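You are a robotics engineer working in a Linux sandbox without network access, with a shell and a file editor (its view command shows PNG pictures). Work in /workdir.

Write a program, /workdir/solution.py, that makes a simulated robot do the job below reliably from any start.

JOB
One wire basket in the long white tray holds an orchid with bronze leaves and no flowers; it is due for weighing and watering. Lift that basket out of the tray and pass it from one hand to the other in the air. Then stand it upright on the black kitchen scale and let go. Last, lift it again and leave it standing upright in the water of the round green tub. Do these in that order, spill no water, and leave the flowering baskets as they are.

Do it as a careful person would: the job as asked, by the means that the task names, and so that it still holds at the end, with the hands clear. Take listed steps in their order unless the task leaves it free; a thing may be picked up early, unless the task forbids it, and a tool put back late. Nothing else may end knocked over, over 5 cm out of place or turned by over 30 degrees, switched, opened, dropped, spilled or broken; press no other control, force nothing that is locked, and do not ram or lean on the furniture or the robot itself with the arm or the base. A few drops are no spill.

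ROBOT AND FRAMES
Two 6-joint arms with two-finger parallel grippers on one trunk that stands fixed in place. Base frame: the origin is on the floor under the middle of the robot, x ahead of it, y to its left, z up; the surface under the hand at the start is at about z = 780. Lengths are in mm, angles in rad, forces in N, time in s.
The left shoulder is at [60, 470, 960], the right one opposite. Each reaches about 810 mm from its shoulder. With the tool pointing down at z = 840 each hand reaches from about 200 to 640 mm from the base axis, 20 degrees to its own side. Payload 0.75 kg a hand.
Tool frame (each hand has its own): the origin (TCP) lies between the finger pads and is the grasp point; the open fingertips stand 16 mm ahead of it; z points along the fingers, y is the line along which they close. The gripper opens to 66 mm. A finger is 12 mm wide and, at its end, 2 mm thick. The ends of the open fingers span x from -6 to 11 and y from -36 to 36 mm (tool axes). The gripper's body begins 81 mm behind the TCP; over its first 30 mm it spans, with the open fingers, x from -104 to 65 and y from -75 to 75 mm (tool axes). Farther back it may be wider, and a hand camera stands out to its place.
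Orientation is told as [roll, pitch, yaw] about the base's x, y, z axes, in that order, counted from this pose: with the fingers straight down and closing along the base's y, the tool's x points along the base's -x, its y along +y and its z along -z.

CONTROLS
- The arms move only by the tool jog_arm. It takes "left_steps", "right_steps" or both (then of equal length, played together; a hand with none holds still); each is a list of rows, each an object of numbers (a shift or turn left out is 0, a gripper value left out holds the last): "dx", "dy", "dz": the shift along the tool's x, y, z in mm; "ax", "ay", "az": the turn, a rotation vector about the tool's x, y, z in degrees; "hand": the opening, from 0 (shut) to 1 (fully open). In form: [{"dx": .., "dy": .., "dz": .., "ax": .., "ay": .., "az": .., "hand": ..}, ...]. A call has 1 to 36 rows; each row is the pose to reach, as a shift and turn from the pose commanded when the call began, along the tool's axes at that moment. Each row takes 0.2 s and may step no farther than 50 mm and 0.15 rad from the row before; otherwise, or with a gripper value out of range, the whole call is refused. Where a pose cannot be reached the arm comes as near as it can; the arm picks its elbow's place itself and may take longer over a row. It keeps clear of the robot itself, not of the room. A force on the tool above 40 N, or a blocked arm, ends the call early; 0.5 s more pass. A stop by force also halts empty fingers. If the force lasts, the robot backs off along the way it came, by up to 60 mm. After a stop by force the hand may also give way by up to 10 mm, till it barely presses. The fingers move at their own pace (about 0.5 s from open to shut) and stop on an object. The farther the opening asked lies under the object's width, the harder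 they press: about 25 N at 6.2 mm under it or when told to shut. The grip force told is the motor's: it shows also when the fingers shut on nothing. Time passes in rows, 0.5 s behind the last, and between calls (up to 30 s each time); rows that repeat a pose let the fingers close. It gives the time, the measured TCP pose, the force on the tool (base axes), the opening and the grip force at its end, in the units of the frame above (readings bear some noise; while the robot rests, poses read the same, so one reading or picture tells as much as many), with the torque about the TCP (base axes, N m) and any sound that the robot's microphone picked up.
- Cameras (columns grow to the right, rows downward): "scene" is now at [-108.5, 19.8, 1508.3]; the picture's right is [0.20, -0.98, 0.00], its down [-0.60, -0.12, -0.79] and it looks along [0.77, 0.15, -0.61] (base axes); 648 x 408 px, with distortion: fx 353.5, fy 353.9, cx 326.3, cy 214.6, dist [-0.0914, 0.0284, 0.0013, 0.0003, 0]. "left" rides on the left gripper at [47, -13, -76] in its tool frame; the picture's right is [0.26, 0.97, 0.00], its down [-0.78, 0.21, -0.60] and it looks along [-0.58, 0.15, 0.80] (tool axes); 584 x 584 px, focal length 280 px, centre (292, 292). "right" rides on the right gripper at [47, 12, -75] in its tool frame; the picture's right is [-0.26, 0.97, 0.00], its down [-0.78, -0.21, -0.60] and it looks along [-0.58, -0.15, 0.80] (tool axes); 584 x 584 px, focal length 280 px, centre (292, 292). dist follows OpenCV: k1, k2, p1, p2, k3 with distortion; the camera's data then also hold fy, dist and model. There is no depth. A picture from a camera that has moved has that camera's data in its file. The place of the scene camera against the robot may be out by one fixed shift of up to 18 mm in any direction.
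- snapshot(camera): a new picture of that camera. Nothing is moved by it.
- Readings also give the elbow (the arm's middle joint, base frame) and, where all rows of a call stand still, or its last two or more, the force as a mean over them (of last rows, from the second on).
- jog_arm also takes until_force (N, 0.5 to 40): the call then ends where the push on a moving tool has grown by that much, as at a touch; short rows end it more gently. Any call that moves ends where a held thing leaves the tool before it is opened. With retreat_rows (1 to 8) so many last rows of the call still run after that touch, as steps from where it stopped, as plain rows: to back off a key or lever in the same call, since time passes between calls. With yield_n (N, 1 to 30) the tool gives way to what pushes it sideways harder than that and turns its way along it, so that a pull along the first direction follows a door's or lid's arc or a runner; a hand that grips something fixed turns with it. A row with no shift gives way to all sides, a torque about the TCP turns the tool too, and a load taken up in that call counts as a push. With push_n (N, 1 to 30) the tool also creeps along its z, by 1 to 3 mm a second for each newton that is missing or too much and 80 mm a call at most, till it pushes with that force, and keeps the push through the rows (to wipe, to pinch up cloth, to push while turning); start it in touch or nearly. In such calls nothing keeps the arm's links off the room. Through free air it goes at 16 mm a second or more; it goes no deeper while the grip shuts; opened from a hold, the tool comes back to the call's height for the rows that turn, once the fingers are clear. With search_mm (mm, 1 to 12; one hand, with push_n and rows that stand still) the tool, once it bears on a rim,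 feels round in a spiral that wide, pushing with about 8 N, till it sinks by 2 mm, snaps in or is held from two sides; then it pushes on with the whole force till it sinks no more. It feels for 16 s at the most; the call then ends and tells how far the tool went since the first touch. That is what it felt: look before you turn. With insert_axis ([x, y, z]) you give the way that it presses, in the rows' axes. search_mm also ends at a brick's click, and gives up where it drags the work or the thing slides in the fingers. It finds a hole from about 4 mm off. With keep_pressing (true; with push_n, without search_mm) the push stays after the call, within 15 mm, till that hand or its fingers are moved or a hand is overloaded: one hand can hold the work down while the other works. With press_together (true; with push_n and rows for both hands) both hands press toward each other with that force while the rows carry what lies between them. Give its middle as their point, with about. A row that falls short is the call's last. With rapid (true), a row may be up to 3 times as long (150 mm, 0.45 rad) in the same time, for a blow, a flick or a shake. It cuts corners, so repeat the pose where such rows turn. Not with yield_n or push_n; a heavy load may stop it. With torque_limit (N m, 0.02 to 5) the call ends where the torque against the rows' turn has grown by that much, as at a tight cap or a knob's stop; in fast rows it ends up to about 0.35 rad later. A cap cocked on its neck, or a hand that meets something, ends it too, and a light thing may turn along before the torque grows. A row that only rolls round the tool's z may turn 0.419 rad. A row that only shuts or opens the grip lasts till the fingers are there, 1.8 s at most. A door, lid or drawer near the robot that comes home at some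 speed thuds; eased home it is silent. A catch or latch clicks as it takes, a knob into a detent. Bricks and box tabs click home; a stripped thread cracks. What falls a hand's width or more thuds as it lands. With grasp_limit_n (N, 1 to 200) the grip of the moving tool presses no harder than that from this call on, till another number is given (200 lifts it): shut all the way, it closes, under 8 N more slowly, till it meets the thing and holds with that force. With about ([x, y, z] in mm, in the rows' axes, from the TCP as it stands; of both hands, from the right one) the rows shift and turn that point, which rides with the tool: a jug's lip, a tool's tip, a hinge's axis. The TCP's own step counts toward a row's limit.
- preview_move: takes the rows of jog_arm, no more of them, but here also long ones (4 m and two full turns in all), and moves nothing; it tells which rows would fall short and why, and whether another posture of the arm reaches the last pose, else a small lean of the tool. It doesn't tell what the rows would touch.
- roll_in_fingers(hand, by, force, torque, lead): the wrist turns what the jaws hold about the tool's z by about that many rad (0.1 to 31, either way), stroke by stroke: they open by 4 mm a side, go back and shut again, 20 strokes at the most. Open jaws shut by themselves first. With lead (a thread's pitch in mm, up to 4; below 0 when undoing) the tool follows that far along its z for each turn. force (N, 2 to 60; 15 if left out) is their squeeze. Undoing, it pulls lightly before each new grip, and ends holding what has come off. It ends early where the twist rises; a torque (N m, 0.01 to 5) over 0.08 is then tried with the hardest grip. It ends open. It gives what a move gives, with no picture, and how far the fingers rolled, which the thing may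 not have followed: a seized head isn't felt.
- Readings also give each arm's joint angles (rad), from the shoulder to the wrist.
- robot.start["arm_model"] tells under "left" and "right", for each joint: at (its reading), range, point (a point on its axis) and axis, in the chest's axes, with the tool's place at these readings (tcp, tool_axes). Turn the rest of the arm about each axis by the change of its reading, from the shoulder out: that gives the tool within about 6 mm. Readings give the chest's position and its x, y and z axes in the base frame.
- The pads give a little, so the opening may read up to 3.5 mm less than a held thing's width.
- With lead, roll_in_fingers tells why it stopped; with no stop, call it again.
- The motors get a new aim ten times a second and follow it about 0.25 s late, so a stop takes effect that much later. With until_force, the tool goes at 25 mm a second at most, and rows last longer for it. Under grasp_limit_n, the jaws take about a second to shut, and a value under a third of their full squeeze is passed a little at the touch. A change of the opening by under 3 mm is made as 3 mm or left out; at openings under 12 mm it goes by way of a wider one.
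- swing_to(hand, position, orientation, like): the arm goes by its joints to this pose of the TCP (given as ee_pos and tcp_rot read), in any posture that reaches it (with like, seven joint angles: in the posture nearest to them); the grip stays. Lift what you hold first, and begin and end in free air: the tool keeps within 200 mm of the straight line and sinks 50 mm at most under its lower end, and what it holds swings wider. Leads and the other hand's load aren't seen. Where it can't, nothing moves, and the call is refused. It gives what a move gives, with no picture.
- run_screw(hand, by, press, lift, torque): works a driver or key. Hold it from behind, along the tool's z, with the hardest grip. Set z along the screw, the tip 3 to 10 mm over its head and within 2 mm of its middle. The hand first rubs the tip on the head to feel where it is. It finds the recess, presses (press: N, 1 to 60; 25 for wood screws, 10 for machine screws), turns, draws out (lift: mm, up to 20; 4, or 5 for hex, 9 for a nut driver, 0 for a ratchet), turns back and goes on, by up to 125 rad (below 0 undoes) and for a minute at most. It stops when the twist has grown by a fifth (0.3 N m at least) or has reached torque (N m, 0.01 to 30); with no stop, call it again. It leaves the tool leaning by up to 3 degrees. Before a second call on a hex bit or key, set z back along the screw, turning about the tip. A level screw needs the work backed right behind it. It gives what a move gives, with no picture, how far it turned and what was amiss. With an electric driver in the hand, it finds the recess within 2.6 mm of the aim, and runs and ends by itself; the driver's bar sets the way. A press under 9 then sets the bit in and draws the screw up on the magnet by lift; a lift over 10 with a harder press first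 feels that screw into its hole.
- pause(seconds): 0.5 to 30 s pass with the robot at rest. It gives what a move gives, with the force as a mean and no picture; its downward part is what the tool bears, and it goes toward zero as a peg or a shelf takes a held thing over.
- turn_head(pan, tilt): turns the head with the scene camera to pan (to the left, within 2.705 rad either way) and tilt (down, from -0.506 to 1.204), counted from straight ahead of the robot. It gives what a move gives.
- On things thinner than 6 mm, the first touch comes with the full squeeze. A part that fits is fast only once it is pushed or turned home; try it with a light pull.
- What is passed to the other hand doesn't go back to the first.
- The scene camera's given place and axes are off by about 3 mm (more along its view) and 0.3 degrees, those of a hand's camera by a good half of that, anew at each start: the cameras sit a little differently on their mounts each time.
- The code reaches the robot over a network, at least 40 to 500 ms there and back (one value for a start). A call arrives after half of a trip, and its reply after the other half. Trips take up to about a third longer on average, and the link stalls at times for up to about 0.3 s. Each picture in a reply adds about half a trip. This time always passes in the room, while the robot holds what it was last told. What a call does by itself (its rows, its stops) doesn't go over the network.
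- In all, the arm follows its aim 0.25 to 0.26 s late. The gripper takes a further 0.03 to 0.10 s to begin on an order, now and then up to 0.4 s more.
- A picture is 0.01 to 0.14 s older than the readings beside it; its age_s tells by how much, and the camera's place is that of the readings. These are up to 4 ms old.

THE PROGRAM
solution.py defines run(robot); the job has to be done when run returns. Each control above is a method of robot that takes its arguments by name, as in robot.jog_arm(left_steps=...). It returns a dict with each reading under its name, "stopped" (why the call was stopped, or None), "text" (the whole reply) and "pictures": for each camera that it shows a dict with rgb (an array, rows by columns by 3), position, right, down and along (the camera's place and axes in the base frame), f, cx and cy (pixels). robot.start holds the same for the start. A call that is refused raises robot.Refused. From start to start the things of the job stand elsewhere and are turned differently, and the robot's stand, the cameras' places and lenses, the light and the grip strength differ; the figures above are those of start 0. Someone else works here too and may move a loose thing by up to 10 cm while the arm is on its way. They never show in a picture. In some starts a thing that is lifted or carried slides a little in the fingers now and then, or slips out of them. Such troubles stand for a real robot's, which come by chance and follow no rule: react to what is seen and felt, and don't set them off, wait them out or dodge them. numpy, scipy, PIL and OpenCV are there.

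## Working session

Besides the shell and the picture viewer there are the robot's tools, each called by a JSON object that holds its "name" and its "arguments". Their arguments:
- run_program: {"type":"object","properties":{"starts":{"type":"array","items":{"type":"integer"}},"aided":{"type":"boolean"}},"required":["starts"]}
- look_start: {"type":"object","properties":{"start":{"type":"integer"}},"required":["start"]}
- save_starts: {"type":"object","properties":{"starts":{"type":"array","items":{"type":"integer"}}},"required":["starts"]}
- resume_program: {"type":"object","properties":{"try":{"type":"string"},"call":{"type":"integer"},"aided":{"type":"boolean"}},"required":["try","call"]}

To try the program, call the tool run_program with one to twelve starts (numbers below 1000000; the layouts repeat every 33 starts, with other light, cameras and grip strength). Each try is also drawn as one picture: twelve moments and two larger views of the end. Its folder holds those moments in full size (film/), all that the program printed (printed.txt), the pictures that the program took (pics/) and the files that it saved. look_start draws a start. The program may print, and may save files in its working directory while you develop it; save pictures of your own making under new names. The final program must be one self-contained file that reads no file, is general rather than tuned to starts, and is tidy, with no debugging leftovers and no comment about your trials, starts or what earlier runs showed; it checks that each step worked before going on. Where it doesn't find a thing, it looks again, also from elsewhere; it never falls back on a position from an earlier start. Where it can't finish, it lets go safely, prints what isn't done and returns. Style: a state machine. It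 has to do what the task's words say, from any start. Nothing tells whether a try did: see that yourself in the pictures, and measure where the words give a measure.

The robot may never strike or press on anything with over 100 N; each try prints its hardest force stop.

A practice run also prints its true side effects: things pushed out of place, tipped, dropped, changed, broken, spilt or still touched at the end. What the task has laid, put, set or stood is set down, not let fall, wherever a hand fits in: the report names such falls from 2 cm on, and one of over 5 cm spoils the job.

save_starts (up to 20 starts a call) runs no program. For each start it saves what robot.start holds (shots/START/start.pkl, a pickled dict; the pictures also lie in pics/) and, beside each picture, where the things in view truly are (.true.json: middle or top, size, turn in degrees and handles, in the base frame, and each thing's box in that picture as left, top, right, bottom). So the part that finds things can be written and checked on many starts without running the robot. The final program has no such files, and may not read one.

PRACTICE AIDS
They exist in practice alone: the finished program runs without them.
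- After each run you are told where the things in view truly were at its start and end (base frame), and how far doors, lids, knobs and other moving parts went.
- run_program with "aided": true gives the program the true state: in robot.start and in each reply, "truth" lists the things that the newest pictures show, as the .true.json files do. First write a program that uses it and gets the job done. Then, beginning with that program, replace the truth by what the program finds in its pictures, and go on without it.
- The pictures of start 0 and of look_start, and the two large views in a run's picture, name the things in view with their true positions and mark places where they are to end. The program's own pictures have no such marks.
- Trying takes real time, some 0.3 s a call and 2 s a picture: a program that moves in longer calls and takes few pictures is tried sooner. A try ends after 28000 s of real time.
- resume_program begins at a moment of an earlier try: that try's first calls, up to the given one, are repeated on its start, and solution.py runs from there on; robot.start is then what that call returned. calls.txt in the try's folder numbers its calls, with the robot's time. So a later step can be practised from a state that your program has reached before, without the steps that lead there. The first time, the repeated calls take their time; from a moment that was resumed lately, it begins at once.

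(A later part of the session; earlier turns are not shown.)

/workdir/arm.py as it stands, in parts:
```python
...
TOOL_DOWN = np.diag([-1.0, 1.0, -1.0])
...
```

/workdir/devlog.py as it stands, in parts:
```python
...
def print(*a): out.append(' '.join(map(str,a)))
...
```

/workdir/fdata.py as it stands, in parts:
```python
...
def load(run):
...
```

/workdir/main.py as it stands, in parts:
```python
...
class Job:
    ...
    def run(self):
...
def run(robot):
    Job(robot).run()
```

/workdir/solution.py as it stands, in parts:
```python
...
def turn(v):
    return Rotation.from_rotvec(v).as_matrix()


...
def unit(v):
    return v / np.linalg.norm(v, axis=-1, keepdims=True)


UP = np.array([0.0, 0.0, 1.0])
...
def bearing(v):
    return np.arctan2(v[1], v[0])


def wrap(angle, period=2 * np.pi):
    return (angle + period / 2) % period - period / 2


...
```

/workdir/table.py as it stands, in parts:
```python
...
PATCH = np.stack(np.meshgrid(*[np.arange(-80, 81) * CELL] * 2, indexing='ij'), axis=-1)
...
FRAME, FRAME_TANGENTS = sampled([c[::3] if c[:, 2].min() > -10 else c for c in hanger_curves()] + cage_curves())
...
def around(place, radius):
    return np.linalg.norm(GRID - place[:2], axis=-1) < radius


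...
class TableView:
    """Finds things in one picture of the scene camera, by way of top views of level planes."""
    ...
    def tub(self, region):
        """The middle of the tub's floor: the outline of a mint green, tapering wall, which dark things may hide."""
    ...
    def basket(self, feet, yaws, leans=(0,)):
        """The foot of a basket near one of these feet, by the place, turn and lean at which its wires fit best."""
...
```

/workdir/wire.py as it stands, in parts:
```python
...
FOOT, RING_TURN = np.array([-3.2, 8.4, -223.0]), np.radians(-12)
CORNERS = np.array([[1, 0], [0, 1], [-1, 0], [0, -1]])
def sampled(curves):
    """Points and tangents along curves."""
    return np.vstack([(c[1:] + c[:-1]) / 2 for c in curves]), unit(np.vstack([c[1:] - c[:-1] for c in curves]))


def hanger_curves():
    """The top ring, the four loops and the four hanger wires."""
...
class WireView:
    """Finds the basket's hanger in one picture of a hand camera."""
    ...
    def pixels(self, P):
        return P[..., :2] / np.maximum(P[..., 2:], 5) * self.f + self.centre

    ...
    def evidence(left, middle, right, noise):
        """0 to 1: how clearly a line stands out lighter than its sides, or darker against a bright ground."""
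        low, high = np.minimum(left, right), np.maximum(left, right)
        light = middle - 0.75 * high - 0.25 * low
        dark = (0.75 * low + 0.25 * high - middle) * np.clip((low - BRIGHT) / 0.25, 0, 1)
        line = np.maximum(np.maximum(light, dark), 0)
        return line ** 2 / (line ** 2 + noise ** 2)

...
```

```bash
cd /workdir && ls runs/026_start75/pics | grep png | tr '\n' ' '; echo; ls runs/026_start74/pics | grep png | tr '\n' ' '; echo; ls runs/026_start78/pics | grep png | tr '\n' ' '; cat show.py; cat devlog.py
```

```text
000_left.png 000_right.png 000_scene.png 004_scene.png 005_scene.png 009_scene.png 013_left.png 016_left.png 019_left.png 021_left.png 028_scene.png 029_scene.png 030_left.png 040_right.png 042_right.png 045_right.png 047_right.png 051_right.png 058_scene.png 062_scene.png 075_right.png 078_scene.png 079_scene.png 081_right.png 084_right.png 086_right.png 091_right.png 096_right.png 098_right.png 102_right.png 104_scene.png 134_right.png 138_scene.png 139_scene.png 
000_left.png 000_right.png 000_scene.png 003_scene.png 004_scene.png 007_scene.png 011_left.png 014_left.png 016_left.png 022_left.png 027_left.png 033_scene.png 034_scene.png 045_left.png 054_right.png 056_right.png 059_right.png 061_right.png 064_right.png 070_scene.png 077_scene.png 094_right.png 096_scene.png 097_scene.png 099_right.png 101_right.png 108_right.png 118_scene.png 148_right.png 152_scene.png 155_right.png 158_right.png 160_right.png 162_right.png 171_scene.png 200_scene.png 230_right.png 233_scene.png 234_scene.png 
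000_left.png 000_right.png 000_scene.png 003_scene.png 004_scene.png 007_scene.png 011_left.png 014_left.png 016_left.png 019_left.png 021_left.png 028_scene.png 029_scene.png 038_left.png 046_right.png 048_right.png 051_right.png 054_right.png 057_right.png 063_scene.png 069_scene.png 085_right.png 088_scene.png 089_scene.png 091_right.png 093_right.png 097_right.png 107_scene.png 138_right.png 141_scene.png 142_scene.png import sys,glob;sys.path.insert(0,'/workdir')
from wire import *
import pickle
log,moves=pickle.load(open(glob.glob(f'runs/{sys.argv[1]}/log.pkl')[0],'rb'))
idx=[int(a) for a in sys.argv[2:]]
if not idx: print([(i,l['cam'][0],l['tag']) for i,l in enumerate(log)]);sys.exit()
ims=[]
for i in idx:
    l=log[i];pic=l['pic'];im=pic['rgb'][:,:,::-1].copy()
    if 'fit' in l:
        p,R=l['fit'][:2];P=(POINTS@R.T+p-pic['position'])@np.array([pic['right'],pic['down'],pic['along']]).T;u=P[:,:2]/P[:,2:]*pic['f']+292
        for x,y in u: cv2.circle(im,(int(x+.5),int(y+.5)),1,(0,0,255),-1)
    if l['cam']!='scene': im=im[::-1,::-1].copy()
    else: im=np.pad(im[:,32:616],((88,88),(0,0),(0,0)))
    cv2.putText(im,f"{i} {l['cam']} {l['tag']} "+('%.2f'%l['fit'][2] if 'fit' in l else ''),(5,20),0,.6,(0,255,255),2);ims.append(im)
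n=3 if len(ims)!=4 else 2
while len(ims)%n and len(ims)>n: ims.append(ims[0]*0)
cv2.imwrite('v/a.png',np.vstack([np.hstack(ims[i:i+n]) for i in range(0,len(ims),n)]))
import pickle,numpy as np
np.set_printoptions(precision=1,suppress=True,linewidth=170)
log=[];moves=[];G={};out=[]
def print(*a): out.append(' '.join(map(str,a)))
def bear(v): return np.degrees(np.arctan2(v[1],v[0]))
def strip(d): return {a:b for a,b in d.items() if a not in('pictures','truth')}
def thing(now,n):
    t=[t for t in now.get('truth') or [] if t['name']==n]
    return t[0] if t else None
def tb(now):
    b=thing(now,'bronze wing basket')
    if not b: return ''
    return f" TRUE {np.array(b['handles'][0])} yaw {b['yaw']+45:.0f} tilt {b['tilt']} foot {b['foot_top_z'][0]:.0f}"
def called(link,name,kw):
    now=link.now;moves.append((name,kw,strip(now)))
    if name=='snapshot': log.append(dict(cam=kw['camera'],tag=G.get('state',''),pic=now['pictures'][kw['camera']],truth=now.get('truth'),r=strip(now),call=len(moves)))
    snd=[l for l in now['text'].split('\n') if 'sound' in l]
    if now['stopped'] or snd: print('!!',len(moves),name,(now['stopped'] or '')[:90],snd)
def state(job,s):
    G['state']=s.__name__;n=job.bot.now
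    print(f"== {s.__name__} t={n['time']:.0f} call {len(moves)} gaps {n['left_finger_gap']} {n['right_finger_gap']} N {n['left_gripper_force']} {n['right_gripper_force']}")
def found(job,name,f,view):
    now=job.bot.now;t=thing(now,{'scale':'kitchen scale pan','tub':'soak tub'}.get(name,'bronze wing basket'))
    t=t and np.array(t.get('top') or t['centre'])
    print(f' [{len(log)-1}] found',name,f,' '.join('%.2f'%x for x in np.ravel(getattr(view,'score',0))),'' if t is None or f is None else f'err {(f-t)[:2]}',tb(now) if name!='basket' else '')
    log[-1]['found']=(name,f)
def seen(job,A,S,ok,prior):
    log[-1]['fit']=tuple(S);log[-1]['prior']=prior;p,R=A.pose()
    print(f' [{len(log)-1}] {A.side[0].upper()} {"ok" if ok else "NO"} %.2f %.0f'%(S.share,S.lead),S.place,'d%.0f'%np.linalg.norm(S.place-prior[0]),'tool',R.T@(S.place-p),'yaw %.0f'%bear(S.axes[:,0]),'up',S.axes[:2,2]*57.3,'head %.0f'%bear(R[:,2]),'gap',A.gap(),tb(job.bot.now))
def note(job,text): print(' ',text,G.pop('low',''))
def lowered(A,b): G['low']=G.get('low','')+' %.0f'%b
def save():
    open('dev.txt','w').write('\n'.join(out)+'\n');pickle.dump((log,moves),open('log.pkl','wb'))
class Replay:
    """Answers the first n calls from a logged run, then goes to the robot."""
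    def __init__(s,robot,run,n):
        s.r,s.n,s.i=robot,n,0;s.log,s.moves=pickle.load(open(f'/workdir/runs/{run}/log.pkl','rb'));s.Refused=robot.Refused
        s.start=dict(s.log[0]['r']);st=pickle.load(open(f'/workdir/shots/{run.split("start")[1]}/start.pkl','rb'));s.start={**s.start,**st}
    def __getattr__(s,name):
        def f(**kw):
            s.i+=1
            if s.i>s.n: return getattr(s.r,name)(**kw)
            n,k,r=s.moves[s.i-1];assert n==name,(s.i,n,name);r=dict(r)
            for l in s.log:
                if l['call']==s.i: r['pictures']={l['cam']:l['pic']};r['truth']=l['truth']
            return r
        return f
def flexed(A,*a):
    n=A.bot.now;p,R=A.pose();print('  flex',np.degrees(a).round(),p.round(),np.degrees(A.joints())[[1,3,5]].round(),'dip %.0f'%np.degrees(-np.arcsin(R[2,2])),'F',np.round(n[A.side+'_contact_force']),'tau',A.strain())
```

```bash
cd /workdir && cat > sheet.py <<'E'
import sys,cv2,numpy as np,glob
# sheet.py run:pic[:x0,y0,size] ...   -> v/a.png
ims=[]
for a in sys.argv[1:]:
    run,pic,*crop=a.split(':')
    f=(glob.glob(f'runs/{run}/pics/{pic}*.png')+glob.glob(f'runs/{run}/film/{pic}*.png'))[0]
    im=cv2.imread(f)
    if 'scene' not in f and 'film' not in f: im=im[::-1,::-1].copy()
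    if crop:
        x,y,s=map(int,crop[0].split(','));im=im[y:y+s,x:x+s]
    h,w=im.shape[:2];k=420/max(h,w);im=cv2.resize(im,None,fx=k,fy=k,interpolation=cv2.INTER_CUBIC)
    im=np.pad(im,((0,420-im.shape[0]),(0,420-im.shape[1]),(0,0)))
    cv2.putText(im,run[-3:]+' '+f.split('/')[-1][:-4],(5,18),0,.55,(0,255,255),2);ims.append(im)
n=3
while len(ims)%n and len(ims)>n: ims.append(ims[0]*0)
cv2.imwrite('v/a.png',np.vstack([np.hstack(ims[i:i+n]) for i in range(0,len(ims),n)]))
E
python3 sheet.py 026_start75:134 026_start75:139:240,100,150 026_start75:078:200,130,170 026_start74:148 026_start74:152:220,90,170 026_start74:234:220,90,170
```

```text
(no output)
```

View /workdir/v/a.png

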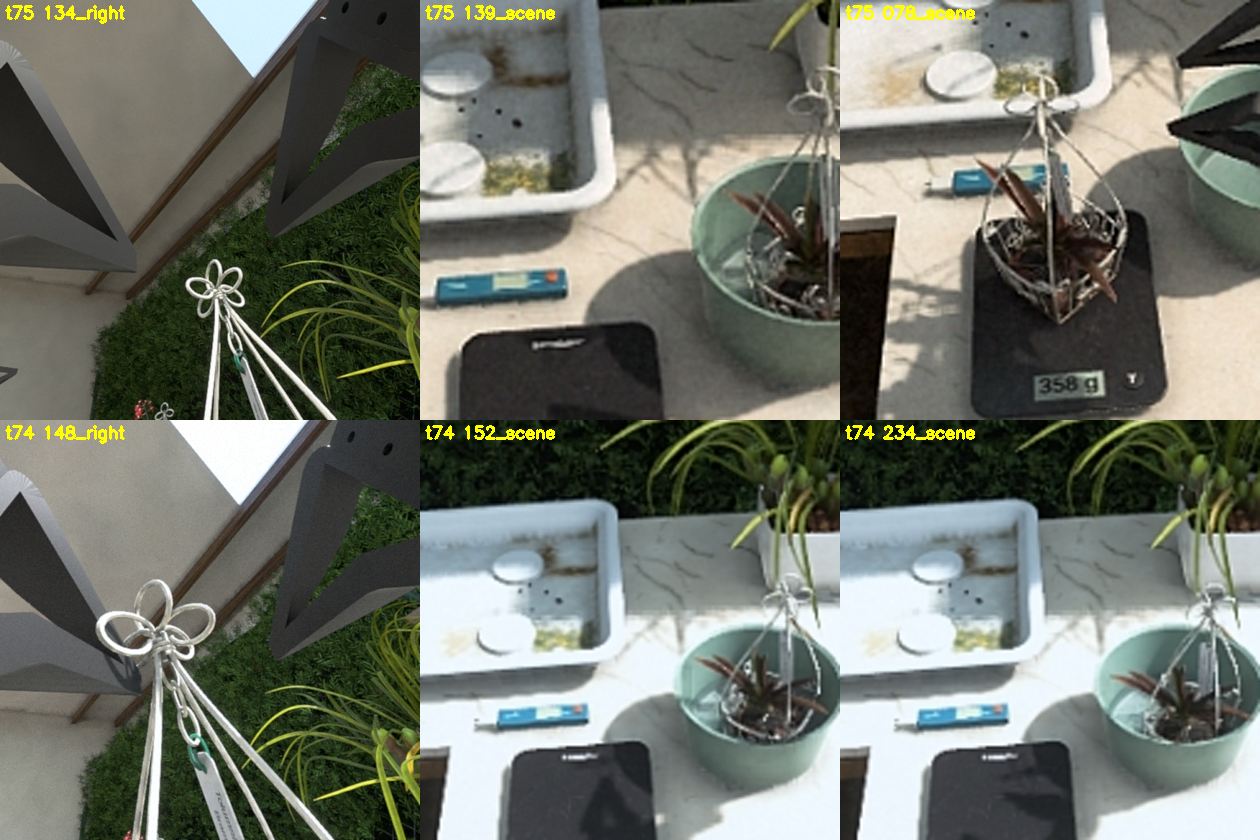

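```bash
cd /workdir && sed -n '92,135p' runs/026_start74/calls.txt | tr '\n' ';'; echo; sed -n '185,204p' runs/026_start74/calls.txt | tr '\n' ';'; echo; tail -28 runs/026_start75/calls.txt | tr '\n' ';'
cat > probe.py <<'E'
import numpy as np
np.set_printoptions(precision=1,suppress=True,linewidth=170)
def run(robot):
    s=robot.start
    print({k:s[k] for k in ('time','right_ee_pos','right_tcp_rot','right_finger_gap','right_contact_force','right_joint angles')})
    for cam in ('right','scene'):
        r=robot.snapshot(camera=cam)
        for t in r.get('truth') or []:
            if 'bronze' in t['name'] or 'stone' in t['name'] or 'tub' in t['name'] or 'bark' in t['name']:
                print(cam,{k:v for k,v in t.items() if k not in('box',)})
E
cp probe.py solution.py
```

```text
92 180.3 s jog_arm;93 182.5 s jog_arm;94 185.4 s jog_arm;95 187.6 s jog_arm;96 188.9 s jog_arm;97 189.2 s snapshot;98 190.8 s jog_arm;99 191.9 s jog_arm;100 193.2 s jog_arm;101 194.3 s jog_arm;102 195.5 s jog_arm;103 196.7 s jog_arm;104 197.8 s jog_arm;105 199.1 s jog_arm;106 200.2 s jog_arm;107 201.4 s jog_arm;108 202.6 s jog_arm;109 203.7 s jog_arm;110 204.9 s jog_arm;111 206.1 s jog_arm;112 207.3 s jog_arm;113 208.5 s jog_arm;114 209.7 s jog_arm;115 210.8 s jog_arm;116 212.0 s jog_arm;117 213.1 s jog_arm;118 214.3 s jog_arm;119 215.4 s jog_arm;120 216.6 s jog_arm;121 217.8 s jog_arm;122 219.3 s jog_arm;123 222.2 s jog_arm;124 222.4 s snapshot;125 225.6 s jog_arm;126 227.5 s jog_arm;127 229.7 s swing_to;128 230.0 s snapshot;129 237.3 s swing_to;130 240.1 s jog_arm;131 240.5 s snapshot;132 246.2 s jog_arm;133 246.4 s snapshot;134 251.0 s jog_arm;135 251.3 s snapshot;
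185 317.1 s jog_arm;186 318.2 s jog_arm;187 319.4 s jog_arm;188 320.6 s jog_arm;189 321.7 s jog_arm;190 322.9 s jog_arm;191 324.1 s jog_arm;192 325.2 s jog_arm;193 326.4 s jog_arm;194 327.5 s jog_arm;195 328.7 s jog_arm;196 329.8 s jog_arm;197 331.0 s jog_arm;198 332.7 s jog_arm;199 335.6 s jog_arm;200 335.8 s snapshot;201 339.5 s jog_arm;202 342.1 s jog_arm;203 342.3 s snapshot;204 342.9 s snapshot;
86 184.4 s jog_arm;87 186.0 s jog_arm;88 187.4 s jog_arm;89 188.8 s jog_arm;90 190.3 s jog_arm;91 191.7 s jog_arm;92 193.2 s jog_arm;93 194.6 s jog_arm;94 196.0 s jog_arm;95 197.4 s jog_arm;96 198.7 s jog_arm;97 200.2 s jog_arm;98 201.7 s jog_arm;99 203.1 s jog_arm;100 204.6 s jog_arm;101 206.0 s jog_arm;102 207.3 s jog_arm;103 208.7 s jog_arm;104 210.2 s jog_arm;105 211.6 s jog_arm;106 213.6 s jog_arm;107 215.4 s jog_arm;108 218.4 s jog_arm;109 218.9 s snapshot;110 222.9 s jog_arm;111 226.1 s jog_arm;112 226.6 s snapshot;113 227.5 s snapshot;
```

{"name": "resume_program", "arguments": {"try": "026_start75", "call": 111, "aided": true}}

```text
start 75: the program ran to its end; ended at 228 s after 2 calls; force stops 0; side effects: none; picture: runs/027_start75/film.png
truly, at the start (base frame, mm): bronze wing basket middle [670.0, 284.0, 914.0], turned -76.0 degrees; kitchen scale pan top [378.0, 20.0, 798.0], turned -90.0 degrees; soak tub top [480.0, -200.0, 784.0], turned -90.0 degrees; kitchen scale tare button middle [274.0, -35.0, 799.0], slid to -0.0 (shut 0.0, open 2.0); kitchen scale middle [360.0, 20.0, 789.0], turned -90.0 degrees; soaking tub middle [480.0, -200.0, 831.0], turned -90.0 degrees; feed meter key middle [530.0, 24.0, 797.0], slid to -0.0 (shut 0.0, open 2.0); feed meter middle [530.0, 85.0, 788.0], turned -90.0 degrees
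truly, at the end (base frame, mm): bronze wing basket middle [481.0, -202.0, 917.0], turned -138.0 degrees; kitchen scale pan top [378.0, 20.0, 798.0], turned -90.0 degrees; bronze wing label middle [476.0, -208.0, 932.0], turned to -1.9 degrees (shut -35.0, open 50.0); bronze wing orchid middle [476.0, -208.0, 856.0], turned -138.0 degrees; long orchid leaf middle [657.0, -294.0, 927.0], turned to -0.0 degrees (shut -60.0, open 70.0); soaking tub middle [480.0, -200.0, 831.0], turned -90.0 degrees; long orchid leaf middle [689.0, -261.0, 938.0], turned to 0.0 degrees (shut -60.0, open 70.0); long orchid leaf middle [708.0, -280.0, 945.0], turned to 0.0 degrees (shut -60.0, open 70.0); long orchid leaf middle [747.0, -189.0, 1049.0], turned to -0.0 degrees (shut -60.0, open 70.0); long orchid leaf middle [726.0, -289.0, 943.0], turned to 0.1 degrees (shut -60.0, open 70.0); long orchid leaf middle [725.0, -246.0, 938.0], turned to 0.0 degrees (shut -60.0, open 70.0); spiral notebook middle [380.0, -497.0, 787.0], turned -90.0 degrees; long orchid leaf middle [779.0, -200.0, 1000.0], turned to 0.0 degrees (shut -60.0, open 70.0); long orchid leaf middle [783.0, -179.0, 1003.0], turned to 0.0 degrees (shut -60.0, open 70.0); long orchid leaf middle [816.0, -237.0, 1083.0], turned to -0.0 degrees (shut -60.0, open 70.0); kitchen scale tare button middle [274.0, -35.0, 799.0], slid to -0.0 (shut 0.0, open 2.0)
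truly, parts that move: kitchen scale tare button slides from 0 (shut) to 2 (open) mm: -0 at the start, -0 to -0 on the way, -0 at the end; feed meter key slides from 0 (shut) to 2 (open) mm: -0 at the start, -0 to -0 on the way, -0 at the end; long orchid leaf turns from -60 (shut) to 70 (open) degrees: -0 at the start, -0 to -0 on the way, -0 at the end; long orchid leaf turns from -60 (shut) to 70 (open) degrees: 0 at the start, 0 to 0 on the way, 0 at the end; long orchid leaf turns from -60 (shut) to 70 (open) degrees: 0 at the start, 0 to 0 on the way, 0 at the end; long orchid leaf turns from -60 (shut) to 70 (open) degrees: -0 at the start, -0 to -0 on the way, -0 at the end; long orchid leaf turns from -60 (shut) to 70 (open) degrees: 0.1 at the start, 0.1 to 0.1 on the way, 0.1 at the end; long orchid leaf turns from -60 (shut) to 70 (open) degrees: 0 at the start, 0 to 0 on the way, 0 at the end
{'time': 226.1, 'right_ee_pos': [388.4, -299.1, 1143.4], 'right_tcp_rot': [-2.215, -1.557, 2.95], 'right_finger_gap': 65.9, 'right_contact_force': [1.4, -0.4, -10.3], 'right_joint angles': [0.202, -0.513, 0.0, 2.456, -1.007, -0.642, 0.895]}
right {'name': 'bronze wing basket', 'centre': [481.0, -202.0, 917.0], 'size': [104.0, 104.0, 259.0], 'yaw': -138.0, 'tilt': 8, 'foot_top_z': [782.0, 1052.0], 'handles': [[482.0, -196.0, 1011.0]]}
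right {'name': 'soak tub', 'top': [480.0, -200.0, 784.0], 'size': [126.0, 126.0], 'yaw': -90.0}
right {'name': 'bronze wing label', 'centre': [476.0, -208.0, 932.0], 'moves': 'turns', 'axis': [-0.91, -0.4, 0.13], 'pivot': [481.0, -197.0, 1005.0], 'now': -1.9, 'shut_open': [-35.0, 50.0]}
right {'name': 'bronze wing orchid', 'centre': [476.0, -208.0, 856.0], 'size': [184.0, 83.0, 122.0], 'yaw': -138.0, 'tilt': 14, 'foot_top_z': [775.0, 937.0]}
right {'name': 'soaking tub', 'centre': [480.0, -200.0, 831.0], 'size': [204.0, 199.0, 103.0], 'yaw': -90.0, 'tilt': 0, 'foot_top_z': [780.0, 883.0]}
scene {'name': 'bronze wing basket', 'centre': [481.0, -202.0, 917.0], 'size': [104.0, 104.0, 259.0], 'yaw': -138.0, 'tilt': 8, 'foot_top_z': [782.0, 1052.0], 'handles': [[482.0, -196.0, 1011.0]]}
scene {'name': 'bronze wing label', 'centre': [476.0, -208.0, 932.0], 'moves': 'turns', 'axis': [-0.91, -0.4, 0.13], 'pivot': [481.0, -197.0, 1005.0], 'now': -1.9, 'shut_open': [-35.0, 50.0]}
scene {'name': 'bronze wing orchid', 'centre': [476.0, -208.0, 856.0], 'size': [184.0, 83.0, 122.0], 'yaw': -138.0, 'tilt': 14, 'foot_top_z': [775.0, 937.0]}
scene {'name': 'soaking tub', 'centre': [480.0, -200.0, 831.0], 'size': [204.0, 199.0, 103.0], 'yaw': -90.0, 'tilt': 0, 'foot_top_z': [780.0, 883.0]}
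```

{"name": "resume_program", "arguments": {"try": "026_start74", "call": 122, "aided": true}}

```text
start 74: the program ran to its end; ended at 220 s after 2 calls; force stops 1, the hardest at 40 N; side effects: basket bronze is still touched; picture: runs/028_start74/film.png
truly, at the start (base frame, mm): bronze wing basket middle [797.0, 372.0, 914.0], turned -140.0 degrees; kitchen scale pan top [378.0, 70.0, 798.0], turned -90.0 degrees; soak tub top [480.0, -150.0, 784.0], turned -90.0 degrees; soaking tub middle [480.0, -150.0, 831.0], turned -90.0 degrees; kitchen scale tare button middle [274.0, 15.0, 799.0], slid to -0.0 (shut 0.0, open 2.0); kitchen scale middle [360.0, 70.0, 789.0], turned -90.0 degrees; long orchid leaf middle [657.0, -244.0, 927.0], turned to -0.0 degrees (shut -60.0, open 70.0); feed meter middle [530.0, 136.0, 788.0], turned -90.0 degrees; long orchid leaf middle [689.0, -211.0, 938.0], turned to 0.0 degrees (shut -60.0, open 70.0); long orchid leaf middle [708.0, -230.0, 945.0], turned to 0.0 degrees (shut -60.0, open 70.0); long orchid leaf middle [747.0, -139.0, 1049.0], turned to -0.0 degrees (shut -60.0, open 70.0); long orchid leaf middle [725.0, -196.0, 938.0], turned to 0.0 degrees (shut -60.0, open 70.0); long orchid leaf middle [726.0, -239.0, 943.0], turned to 0.1 degrees (shut -60.0, open 70.0); spiral notebook middle [380.0, -446.0, 787.0], turned -90.0 degrees; long orchid leaf middle [779.0, -150.0, 1000.0], turned to 0.0 degrees (shut -60.0, open 70.0); long orchid leaf middle [783.0, -129.0, 1003.0], turned to 0.0 degrees (shut -60.0, open 70.0)
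truly, at the end (base frame, mm): bronze wing basket middle [461.0, -146.0, 917.0], turned -125.0 degrees; kitchen scale pan top [378.0, 70.0, 798.0], turned -90.0 degrees; bronze wing label middle [458.0, -155.0, 932.0], turned to -0.4 degrees (shut -35.0, open 50.0); bronze wing orchid middle [457.0, -150.0, 857.0], turned -124.0 degrees; soaking tub middle [480.0, -150.0, 831.0], turned -90.0 degrees; long orchid leaf middle [657.0, -244.0, 927.0], turned to -0.0 degrees (shut -60.0, open 70.0); long orchid leaf middle [689.0, -211.0, 938.0], turned to 0.0 degrees (shut -60.0, open 70.0); long orchid leaf middle [708.0, -230.0, 945.0], turned to 0.0 degrees (shut -60.0, open 70.0); long orchid leaf middle [725.0, -196.0, 938.0], turned to 0.0 degrees (shut -60.0, open 70.0); long orchid leaf middle [726.0, -239.0, 943.0], turned to 0.1 degrees (shut -60.0, open 70.0); long orchid leaf middle [747.0, -139.0, 1049.0], turned to -0.0 degrees (shut -60.0, open 70.0); long orchid leaf middle [779.0, -150.0, 1000.0], turned to 0.0 degrees (shut -60.0, open 70.0); long orchid leaf middle [783.0, -129.0, 1003.0], turned to 0.0 degrees (shut -60.0, open 70.0); long orchid leaf middle [803.0, -132.0, 967.0], turned to 0.0 degrees (shut -60.0, open 70.0); long orchid leaf middle [802.0, -104.0, 998.0], turned to -0.0 degrees (shut -60.0, open 70.0); kitchen scale middle [360.0, 70.0, 789.0], turned -90.0 degrees
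truly, parts that move: kitchen scale tare button slides from 0 (shut) to 2 (open) mm: -0 at the start, -0 to -0 on the way, -0 at the end; long orchid leaf turns from -60 (shut) to 70 (open) degrees: -0 at the start, -0 to -0 on the way, -0 at the end; long orchid leaf turns from -60 (shut) to 70 (open) degrees: 0 at the start, 0 to 0 on the way, 0 at the end; long orchid leaf turns from -60 (shut) to 70 (open) degrees: 0 at the start, 0 to 0 on the way, 0 at the end; long orchid leaf turns from -60 (shut) to 70 (open) degrees: -0 at the start, -0 to -0 on the way, -0 at the end; long orchid leaf turns from -60 (shut) to 70 (open) degrees: 0 at the start, 0 to 0 on the way, 0 at the end; long orchid leaf turns from -60 (shut) to 70 (open) degrees: 0.1 at the start, 0.1 to 0.1 on the way, 0.1 at the end; long orchid leaf turns from -60 (shut) to 70 (open) degrees: 0 at the start, 0 to 0 on the way, 0 at the end
{'time': 219.3, 'right_ee_pos': [466.5, -141.6, 1000.4], 'right_tcp_rot': [-3.082, -1.377, -2.375], 'right_finger_gap': 66.0, 'right_contact_force': [-1.1, 1.7, 1.5], 'right_joint angles': [0.593, 0.387, 0.0, 2.185, -0.246, -1.211, 0.12]}
right {'name': 'bronze wing basket', 'centre': [461.0, -146.0, 917.0], 'size': [104.0, 104.0, 259.0], 'yaw': -125.0, 'tilt': 7, 'foot_top_z': [782.0, 1052.0], 'handles': [[460.0, -141.0, 1011.0]]}
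right {'name': 'soak tub', 'top': [480.0, -150.0, 784.0], 'size': [126.0, 126.0], 'yaw': -90.0}
right {'name': 'bronze wing label', 'centre': [458.0, -155.0, 932.0], 'moves': 'turns', 'axis': [-0.79, -0.6, 0.12], 'pivot': [460.0, -142.0, 1005.0], 'now': -0.4, 'shut_open': [-35.0, 50.0]}
right {'name': 'bronze wing orchid', 'centre': [457.0, -150.0, 857.0], 'size': [184.0, 83.0, 122.0], 'yaw': -124.0, 'tilt': 15, 'foot_top_z': [774.0, 940.0]}
right {'name': 'soaking tub', 'centre': [480.0, -150.0, 831.0], 'size': [204.0, 199.0, 103.0], 'yaw': -90.0, 'tilt': 0, 'foot_top_z': [780.0, 883.0]}
scene {'name': 'bronze wing basket', 'centre': [461.0, -146.0, 917.0], 'size': [104.0, 104.0, 259.0], 'yaw': -125.0, 'tilt': 7, 'foot_top_z': [782.0, 1052.0], 'handles': [[460.0, -141.0, 1011.0]]}
scene {'name': 'bronze wing label', 'centre': [458.0, -155.0, 932.0], 'moves': 'turns', 'axis': [-0.79, -0.6, 0.12], 'pivot': [460.0, -142.0, 1005.0], 'now': -0.4, 'shut_open': [-35.0, 50.0]}
scene {'name': 'bronze wing orchid', 'centre': [457.0, -150.0, 857.0], 'size': [184.0, 83.0, 122.0], 'yaw': -124.0, 'tilt': 15, 'foot_top_z': [774.0, 940.0]}
scene {'name': 'soaking tub', 'centre': [480.0, -150.0, 831.0], 'size': [204.0, 199.0, 103.0], 'yaw': -90.0, 'tilt': 0, 'foot_top_z': [780.0, 883.0]}
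```

```bash
cd /workdir && cp final_v1.py solution.py && cat > place.py <<'E'
import glob,pickle,sys
sys.path.insert(0,'/workdir')
from table import *
np.set_printoptions(precision=0,suppress=True,linewidth=170)
def th(l,n):
    t=[t for t in l['truth'] or [] if t['name']==n];return t[0] if t else None
def true_foot(b):
    C,H=np.array(b['centre']),np.array(b['handles'][0]);y=np.radians(b['yaw']+45)
    u=unit(H-C-turn(y*UP)@[3.2,-8.4,0]);return C-129.5*u,u,y
if __name__=='__main__':
  for f in sorted(glob.glob('runs/0[12]*/log.pkl')):
    log,moves=pickle.load(open(f,'rb'))
    hov=[l for l in log if l['tag']=='soak' and l['cam']=='scene' and th(l,'bronze wing basket')]
    end=[l for l in log if l['tag']=='finish' and th(l,'bronze wing basket')]
    fits=[l for l in log if l['tag']=='grasp' and 'fit' in l and th(l,'bronze wing basket')]
    if not hov or not end: continue
    T=np.array(th(end[-1],'soaking tub')['centre'])
    b=th(end[-1],'bronze wing basket');F,u,y=true_foot(b);o=th(end[-1],'bronze wing orchid')
    Fh,uh,yh=true_foot(th(hov[-1],'bronze wing basket'))
    Rb=turn((y-np.pi/4)*UP)
    half=wrap(bearing(fits[-1]['fit'][1][:,0])-true_foot(th(fits[-1],'bronze wing basket'))[2])
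    print(f[5:-8],'yaw %4.0f'%b['yaw'],'end',(Rb.T@(F-T))[:2],'tilt',b['tilt'],'orchid',o and o['tilt'],'hover',(Rb.T@(Fh-T))[:2],'z %.0f'%Fh[2],'lean',(Rb.T@uh)[:2]*57,'fit yaw err %.0f'%np.degrees(half))
E
python3 place.py
```

```text
011_start7 yaw   44 end [  1. -13.] tilt 0 orchid 9 hover [ 1. -9.] z 918 lean [-1. -1.] fit yaw err 0
012_start0 yaw -128 end [ 26. -12.] tilt 0 orchid 16 hover [ 30. -18.] z 926 lean [-5.  3.] fit yaw err 0
012_start3 yaw -168 end [-8.  4.] tilt 0 orchid 0 hover [ 4. -2.] z 932 lean [-2.  7.] fit yaw err 2
012_start9 yaw -166 end [-11.  -3.] tilt 0 orchid 0 hover [ 1. -1.] z 919 lean [-4.  0.] fit yaw err -3
013_start1 yaw   56 end [-11. -10.] tilt 0 orchid 0 hover [ -2. -16.] z 916 lean [0. 4.] fit yaw err 1
013_start2 yaw   54 end [-5. -6.] tilt 0 orchid 0 hover [-8. -2.] z 925 lean [0. 0.] fit yaw err 3
013_start4 yaw -148 end [13. 19.] tilt 0 orchid 14 hover [24. 17.] z 922 lean [-3. -1.] fit yaw err 6
013_start5 yaw   47 end [-7. -0.] tilt 0 orchid 0 hover [-1. -9.] z 920 lean [ 1. -1.] fit yaw err -2
014_start10 yaw  -28 end [ 7. -2.] tilt 0 orchid 10 hover [-2. -3.] z 923 lean [2. 1.] fit yaw err -2
014_start11 yaw -151 end [-9. 18.] tilt 0 orchid 0 hover [11. 20.] z 923 lean [-6. -2.] fit yaw err -0
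014_start12 yaw -144 end [26. -8.] tilt 0 orchid 16 hover [  5. -12.] z 923 lean [1. 4.] fit yaw err 1
014_start13 yaw   37 end [-3. -7.] tilt 0 orchid 5 hover [-3. -8.] z 919 lean [1. 0.] fit yaw err -0
014_start6 yaw -142 end [-10.   8.] tilt 0 orchid 0 hover [15. 12.] z 925 lean [-5. -1.] fit yaw err -1
014_start8 yaw -137 end [30. -7.] tilt 0 orchid 16 hover [20. -9.] z 919 lean [-6.  4.] fit yaw err 1
015_start10 yaw   48 end [-15.  -7.] tilt 0 orchid 0 hover [  4. -22.] z 919 lean [-2.  1.] fit yaw err -0
015_start14 yaw -142 end [14. 11.] tilt 0 orchid 14 hover [ 9. 13.] z 918 lean [-1. -2.] fit yaw err -1
015_start15 yaw -130 end [28. -3.] tilt 0 orchid 16 hover [16. -7.] z 923 lean [-3.  5.] fit yaw err 3
015_start16 yaw   50 end [-11. -12.] tilt 0 orchid 0 hover [-12.   1.] z 925 lean [-0. -3.] fit yaw err 5
015_start17 yaw -143 end [-3.  8.] tilt 0 orchid 3 hover [3. 8.] z 921 lean [-1.  0.] fit yaw err -0
015_start18 yaw   50 end [-6. -4.] tilt 0 orchid 0 hover [ 0. -8.] z 918 lean [-0.  3.] fit yaw err 0
015_start8 yaw -129 end [ 9. -0.] tilt 0 orchid 12 hover [10. 18.] z 915 lean [-0. -3.] fit yaw err 1
018_start19 yaw -138 end [-1. 15.] tilt 0 orchid 4 hover [10. 20.] z 930 lean [-1.  1.] fit yaw err 3
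018_start41 yaw -144 end [-21.  -6.] tilt 0 orchid 0 hover [-11. -11.] z 905 lean [-8.  3.] fit yaw err 1
018_start51 yaw   51 end [-8. -8.] tilt 0 orchid 0 hover [ -3. -13.] z 923 lean [-0.  3.] fit yaw err 1
018_start52 yaw -140 end [-7. 18.] tilt 0 orchid 0 hover [ 2. 38.] z 932 lean [ 1. -4.] fit yaw err 4
019_start33 yaw -139 end [-7. 12.] tilt 0 orchid 0 hover [12.  1.] z 931 lean [-5.  3.] fit yaw err 4
019_start34 yaw   46 end [ 19. -16.] tilt 0 orchid 15 hover [ 11. -21.] z 916 lean [2. 4.] fit yaw err -178
019_start35 yaw   50 end [-7. -2.] tilt 0 orchid 0 hover [ 4. -2.] z 918 lean [-2.  0.] fit yaw err 3
019_start36 yaw -137 end [-5.  3.] tilt 0 orchid 0 hover [2. 2.] z 932 lean [-2.  4.] fit yaw err 1
019_start37 yaw -133 end [ 8. 12.] tilt 0 orchid 11 hover [12. 10.] z 929 lean [-1. -1.] fit yaw err 6
019_start38 yaw   50 end [7. 4.] tilt 0 orchid 10 hover [7. 2.] z 912 lean [1. 0.] fit yaw err -2
019_start39 yaw -134 end [-7.  5.] tilt 0 orchid 0 hover [11.  5.] z 922 lean [-6. -1.] fit yaw err -1
019_start40 yaw   47 end [-7.  1.] tilt 0 orchid 0 hover [ 9. -1.] z 917 lean [-1. -1.] fit yaw err 0
020_start44 yaw -146 end [-11.  14.] tilt 0 orchid 0 hover [-3. 15.] z 926 lean [-3. -1.] fit yaw err 1
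020_start45 yaw  -73 end [12.  2.] tilt 0 orchid 13 hover [ 7. -0.] z 917 lean [-0.  1.] fit yaw err 1
021_start43 yaw   11 end [12.  2.] tilt 0 orchid 14 hover [12.  7.] z 921 lean [-0. -4.] fit yaw err 0
021_start46 yaw   32 end [ 20. -14.] tilt 0 orchid 15 hover [ 16. -13.] z 922 lean [-1. -0.] fit yaw err -2
021_start47 yaw -141 end [-8.  6.] tilt 0 orchid 0 hover [ 9. 14.] z 916 lean [-6. -3.] fit yaw err 5
021_start48 yaw -145 end [-6. 14.] tilt 0 orchid 0 hover [10.  7.] z 923 lean [-2.  3.] fit yaw err 3
023_start101 yaw   49 end [ 4. -2.] tilt 0 orchid 7 hover [ 5. -0.] z 914 lean [-1. -0.] fit yaw err 4
023_start111 yaw -144 end [ 17. -25.] tilt 1 orchid 15 hover [ 15. -21.] z 919 lean [-5.  4.] fit yaw err 2
023_start113 yaw -145 end [-11.  17.] tilt 0 orchid 0 hover [-9. 22.] z 918 lean [-1. -3.] fit yaw err -1
023_start114 yaw -145 end [3. 8.] tilt 0 orchid 8 hover [ 7. -8.] z 930 lean [-1.  5.] fit yaw err 3
023_start115 yaw   48 end [-9. -7.] tilt 0 orchid 0 hover [-1. -3.] z 922 lean [-3. -1.] fit yaw err 6
023_start116 yaw -141 end [12. 10.] tilt 0 orchid 13 hover [15.  7.] z 922 lean [-7.  1.] fit yaw err -0
024_start102 yaw -135 end [-5. 10.] tilt 0 orchid 0 hover [-7.  8.] z 932 lean [-0.  5.] fit yaw err 0
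024_start104 yaw   38 end [5. 4.] tilt 0 orchid 10 hover [ 1. -0.] z 919 lean [1. 0.] fit yaw err -3
024_start106 yaw   46 end [-1.  6.] tilt 0 orchid 4 hover [8. 2.] z 919 lean [-0. -2.] fit yaw err -0
024_start108 yaw -140 end [-9.  9.] tilt 0 orchid 0 hover [ 0. 18.] z 908 lean [-3. -1.] fit yaw err -3
```

```bash
cd /workdir && ls runs/028_start74/pics runs/027_start75/pics | tr '\n' ' '; p=$(ls runs/028_start74/pics | grep right.png | tail -1); s=$(ls runs/028_start74/pics | grep scene.png | tail -1); q=$(ls runs/027_start75/pics | grep scene.png | tail -1); python3 sheet.py 028_start74:${p%.png} 028_start74:${s%.png}:290,100,150 027_start75:${q%.png}:310,110,140
```

```text
runs/027_start75/pics: 140_right.json 140_right.png 141_scene.json 141_scene.png  runs/028_start74/pics: 152_right.json 152_right.png 153_scene.json 153_scene.png 
```

View /workdir/v/a.png

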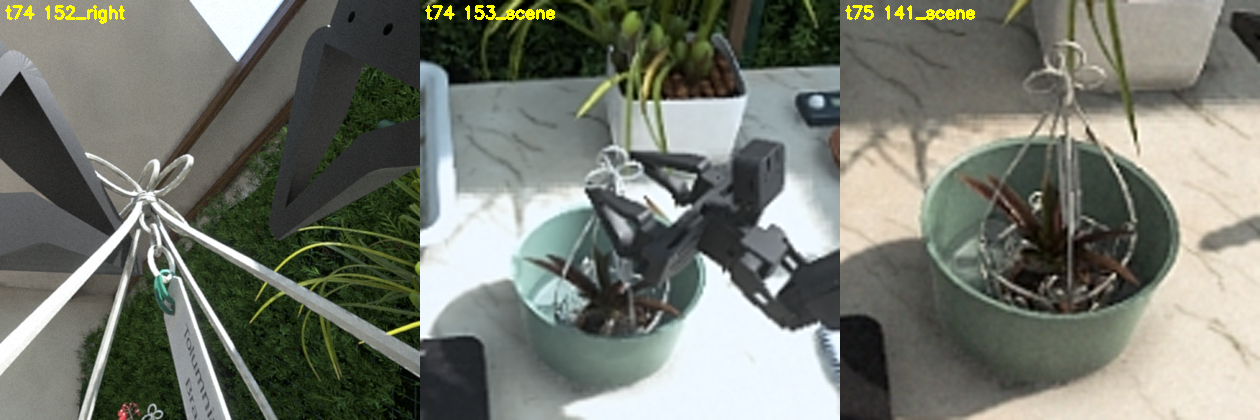

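```bash
cd /workdir && cat > leantest.py <<'E'
import glob,pickle,sys,json,time
sys.path.insert(0,'/workdir')
from place import *
from multiprocessing import Pool
np.set_printoptions(precision=1,suppress=True,linewidth=170)
def fit(self,foot,yaws,leans):
    grey = np.log(self.pic['rgb'].min(axis=2).astype(np.float32) + 20)
    shifts = np.pad(PATCH[56:-56, 56:-56], ((0, 0), (0, 0), (0, 1)))
    out=[]
    for roll, pitch, yaw in product(leans, leans, yaws):
        R = turn([roll, pitch, 0]) @ turn(yaw * UP)
        P = foot + (FRAME - FOOT) @ R.T
        across = unit(self.pixels(P + FRAME_TANGENTS @ R.T) - self.pixels(P))[:, ::-1] * np.float32([-1.8, 1.8])
        u = self.pixels(P + shifts.reshape(-1, 1, 3))
        sides = [cv2.remap(grey, u + side * across, None, cv2.INTER_LINEAR) for side in (-1, 0, 1)]
        share = WireView.evidence(*sides, 0.12).mean(axis=1).reshape(shifts.shape[:2])
        votes = cv2.GaussianBlur(share, (0, 0), 0.7) - cv2.GaussianBlur(share, (0, 0), 6)
        _, score, _, (column, row) = cv2.minMaxLoc(votes)
        out.append((score,roll,pitch,yaw,foot+shifts[row,column]))
    return out
def one(job):
    name,pic,F,y,T=job
    v=TableView(pic);tub=v.tub(around(T,100))
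    out=fit(v,np.r_[tub[:2],784],y+0.2*np.linspace(-1,1,5),0.14*np.linspace(-1,1,7))
    b=max(out,key=lambda o:o[0]);fl=max((o for o in out if o[1]==0==o[2]),key=lambda o:o[0])
    Rb=turn((y-np.pi/4)*UP)
    return f'{name} best %.3f flat %.3f ratio %.2f'%(b[0],fl[0],fl[0]/b[0])+f' lean {np.degrees(b[1:3])} flat err {(Rb.T@((fl[4]-tub)-(F-T)))[:2]}'
def load(run,n):
    pic=json.load(open(f'runs/{run}/pics/{n}.json'));pic['rgb']=cv2.imread(f'runs/{run}/pics/{n}.png')[:,:,::-1];return pic
if __name__=='__main__':
  jobs=[]
  for f in sorted(glob.glob('runs/0[12]*/log.pkl'))[8:]:
    log,moves=pickle.load(open(f,'rb'))
    end=[l for l in log if l['tag']=='finish' and th(l,'bronze wing basket')]
    if not end: continue
    F,u,y=true_foot(th(end[-1],'bronze wing basket'));jobs.append((f[5:-8],end[-1]['pic'],F,y,np.array(th(end[-1],'soaking tub')['centre'])))
  for n in ('138_scene','139_scene'): jobs.append(('75 TILTED',load('026_start75',n),np.array([467.4,-214.5,784]),np.radians(-93),np.array([480,-200,784.])))
  with Pool(6) as p: print('\n'.join(p.map(one,jobs)))
E
head -c 600 runs/026_start75/pics/139_scene.json; echo; python3 leantest.py
```

```text
{"position": [-117.4, -9.0, 1490.3], "right": [-0.0994, -0.9951, 0.0], "down": [-0.7483, 0.0747, -0.6592], "along": [0.6559, -0.0655, -0.752], "f": 365.9, "cx": 326.3, "cy": 214.6, "fy": 366.4, "dist": [-0.0914, 0.0284, 0.0013, 0.0003, 0], "model": "radial", "age_s": 0.107}
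013_start4 best 0.153 flat 0.126 ratio 0.82 lean [2.7 5.3] flat err [2.5 0.9]
013_start5 best 0.162 flat 0.142 ratio 0.88 lean [0.  5.3] flat err [-3.4  4.2]
014_start10 best 0.173 flat 0.166 ratio 0.96 lean [0.  2.7] flat err [ 3.6 -0.8]
014_start11 best 0.187 flat 0.173 ratio 0.92 lean [2.7 5.3] flat err [ 7.6 -6.1]
014_start12 best 0.126 flat 0.091 ratio 0.72 lean [2.7 5.3] flat err [-4.5  7.8]
014_start13 best 0.164 flat 0.118 ratio 0.72 lean [2.7 2.7] flat err [-4.1  5.6]
014_start6 best 0.181 flat 0.143 ratio 0.79 lean [2.7 5.3] flat err [ 3.7 -3.2]
014_start8 best 0.137 flat 0.137 ratio 0.99 lean [ 0. -8.] flat err [-3.1  6.5]
015_start10 best 0.169 flat 0.135 ratio 0.80 lean [0.  5.3] flat err [ 1.7 -4.8]
015_start14 best 0.158 flat 0.130 ratio 0.83 lean [2.7 5.3] flat err [ 4.4 -3.1]
015_start15 best 0.147 flat 0.147 ratio 1.00 lean [0. 0.] flat err [-2.4  7.9]
015_start16 best 0.152 flat 0.128 ratio 0.84 lean [2.7 2.7] flat err [-2.1  4.3]
015_start17 best 0.164 flat 0.126 ratio 0.77 lean [2.7 2.7] flat err [ 3.9 -2.9]
015_start18 best 0.149 flat 0.112 ratio 0.75 lean [0.  5.3] flat err [ 0.  -0.6]
015_start8 best 0.172 flat 0.158 ratio 0.92 lean [2.7 5.3] flat err [-1.5  6.5]
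018_start19 best 0.140 flat 0.122 ratio 0.87 lean [-8.  -2.7] flat err [ 5.8 -9.5]
018_start41 best 0.191 flat 0.151 ratio 0.79 lean [0.  5.3] flat err [ 4.5 -3.6]
018_start51 best 0.169 flat 0.133 ratio 0.79 lean [0.  5.3] flat err [-1.9 -0.2]
018_start52 best 0.142 flat 0.108 ratio 0.76 lean [-8.  -2.7] flat err [ 5.8 -7.1]
019_start33 best 0.156 flat 0.129 ratio 0.83 lean [0.  2.7] flat err [ 2.5 -4.8]
019_start34 best 0.159 flat 0.141 ratio 0.89 lean [0.  2.7] flat err [-4.8  5. ]
019_start35 best 0.164 flat 0.127 ratio 0.77 lean [2.7 5.3] flat err [ 1.2 -6. ]
019_start36 best 0.148 flat 0.125 ratio 0.85 lean [2.7 5.3] flat err [ 4.6 -2.8]
019_start37 best 0.158 flat 0.120 ratio 0.76 lean [2.7 2.7] flat err [ 4.8 -0.5]
019_start38 best 0.156 flat 0.121 ratio 0.78 lean [0.  5.3] flat err [-2.6  2.5]
019_start39 best 0.153 flat 0.138 ratio 0.90 lean [0.  5.3] flat err [ 3.5 -1.5]
019_start40 best 0.149 flat 0.112 ratio 0.75 lean [0.  5.3] flat err [-1.4  4.7]
020_start44 best 0.189 flat 0.139 ratio 0.73 lean [2.7 5.3] flat err [ 5.8 -4.3]
020_start45 best 0.155 flat 0.119 ratio 0.76 lean [2.7 5.3] flat err [-2.9 -5.2]
021_start43 best 0.174 flat 0.139 ratio 0.80 lean [2.7 5.3] flat err [-3.9  1.8]
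021_start46 best 0.179 flat 0.122 ratio 0.68 lean [2.7 2.7] flat err [-5.6  7.7]
021_start47 best 0.166 flat 0.135 ratio 0.81 lean [2.7 2.7] flat err [ 4.6 -3. ]
021_start48 best 0.150 flat 0.131 ratio 0.87 lean [2.7 2.7] flat err [ 3.8 -4. ]
023_start101 best 0.180 flat 0.144 ratio 0.80 lean [0.  5.3] flat err [-0.8 -1.7]
023_start111 best 0.130 flat 0.107 ratio 0.82 lean [2.7 8. ] flat err [-2.5 11. ]
023_start113 best 0.218 flat 0.173 ratio 0.80 lean [2.7 5.3] flat err [2.5 1.2]
023_start114 best 0.154 flat 0.121 ratio 0.79 lean [2.7 5.3] flat err [ 5.3 -5. ]
023_start115 best 0.171 flat 0.138 ratio 0.81 lean [0.  5.3] flat err [ 3.1 -4.9]
023_start116 best 0.151 flat 0.127 ratio 0.84 lean [2.7 5.3] flat err [ 3.6 -3.4]
024_start102 best 0.151 flat 0.137 ratio 0.91 lean [-2.7 -8. ] flat err [ 1.5 -6.2]
024_start104 best 0.176 flat 0.127 ratio 0.73 lean [2.7 5.3] flat err [-2.  0.]
024_start106 best 0.158 flat 0.119 ratio 0.76 lean [2.7 5.3] flat err [ 2.4 -7.5]
024_start108 best 0.168 flat 0.132 ratio 0.79 lean [2.7 2.7] flat err [ 3.5 -4.6]
75 TILTED best 0.123 flat 0.094 ratio 0.76 lean [-2.7  8. ] flat err [-10.1  -3.6]
75 TILTED best 0.127 flat 0.092 ratio 0.73 lean [-2.7  8. ] flat err [-10.1  -3.6]
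```

```bash
cd /workdir && cat > uptest.py <<'E'
from place import *
np.set_printoptions(precision=1,suppress=True,linewidth=170)
D=[];A=[]
for f in sorted(glob.glob('runs/0[12]*/log.pkl'))[8:]:
    log,moves=pickle.load(open(f,'rb'))
    def up(tag):
        ls=[l for l in log if l['tag']==tag and 'fit' in l and l['r']['right_finger_gap']>60 and l['cam']=='right']
        if not ls: return None
        l=ls[-1];R=Rotation.from_euler('xyz',l['r']['right_tcp_rot']).as_matrix()@TOOL_DOWN
        return np.degrees((turn(-bearing(R[:,2])*UP)@l['fit'][1][:,2])[:2])
    a,b=up('weigh'),up('soak')
    if a is None or b is None: continue
    D.append(b-a);A.append(b)
D=np.array(D);A=np.array(A)
print('diff mean',D.mean(0),'std',D.std(0),'norms',np.sort(np.linalg.norm(D,axis=1))[-8:])
print('abs mean',A.mean(0),'std',A.std(0),'norms',np.sort(np.linalg.norm(A,axis=1))[-8:])
E
python3 uptest.py
cat > modelfit.py <<'E'
from place import *
from multiprocessing import Pool
import table
np.set_printoptions(precision=3,suppress=True,linewidth=170)
jobs=[]
for f in sorted(glob.glob('runs/0[12]*/log.pkl'))[8::2]:
    log,moves=pickle.load(open(f,'rb'))
    for tag in ('weigh','finish'):
        end=[l for l in log if l['tag']==tag and l['cam']=='scene' and th(l,'bronze wing basket')]
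        if not end: continue
        b=th(end[-1],'bronze wing basket')
        if b['tilt']>0: continue
        F,u,y=true_foot(b);F[2]=b['foot_top_z'][0];jobs.append((tag,end[-1]['pic'],F,y))
def cage(h,r,w,foot):
    a = np.linspace(0, 2 * np.pi, 81)
    radius = r + w * np.cos(4 * a)
    curves = [np.c_[radius * np.cos(a), radius * np.sin(a), np.full(81, h)]]
    for corner, following in zip(CORNERS, np.roll(CORNERS, 1, axis=0)):
        curves += [np.linspace([*foot * corner, 2], end, 8) for end in ([*(r+w) * corner, h], [*foot * following, 2])]
    return curves
H=[c[::3] if c[:, 2].min() > -10 else c for c in hanger_curves()]
def score(a):
    (dz,sx,h,r,w,foot),j=a;tag,pic,F,y=jobs[j]
    fr,ft=sampled([(c-FOOT)*[sx,sx,1]+[0,0,dz]+FOOT for c in H]+[c+FOOT for c in cage(h,r,w,foot)])
    table.FRAME,table.FRAME_TANGENTS=fr,ft
    v=TableView(pic);f=v.basket([F],[y]);return v.score
if __name__=='__main__':
  base=np.array([0,1,70,56,4,48.]);tags=np.array([j[0] for j in jobs])
  with Pool(6) as p:
    def ev(x):
        s=np.array(p.map(score,[(x,j) for j in range(len(jobs))]));return s.mean(),s[tags=='weigh'].mean(),s[tags=='finish'].mean(),s.min()
    best=ev(base);print(base,np.array(best))
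    for it in range(3):
        for k,st in ((0,2),(2,2),(3,1.5),(4,1.5),(5,2),(1,.02)):
            for sg in (1,-1):
                while True:
                    x=base.copy();x[k]+=sg*st;e=ev(x)
                    if e[0]>best[0]+2e-4: base,best=x,e
                    else: break
        print(base,np.array(best))
E
time python3 modelfit.py
```

```text
diff mean [-0.1 -0. ] std [1.3 0.9] norms [2.  2.1 2.1 2.1 2.2 2.4 4.  4.1]
abs mean [0.1 0.3] std [1.3 3.1] norms [5.2 5.3 5.3 5.4 5.5 6.2 6.3 6.5]
[ 0.  1. 70. 56.  4. 48.] [0.15  0.163 0.136 0.092]
[ 8.   1.  68.  54.5  4.  42. ] [0.193 0.19  0.196 0.128]
[ 8.   1.  68.  54.5  4.  42. ] [0.193 0.19  0.196 0.128]
[ 8.   1.  68.  54.5  4.  42. ] [0.193 0.19  0.196 0.128]
real	1m23.207s
user	2m21.959s
sys	0m19.352s
```

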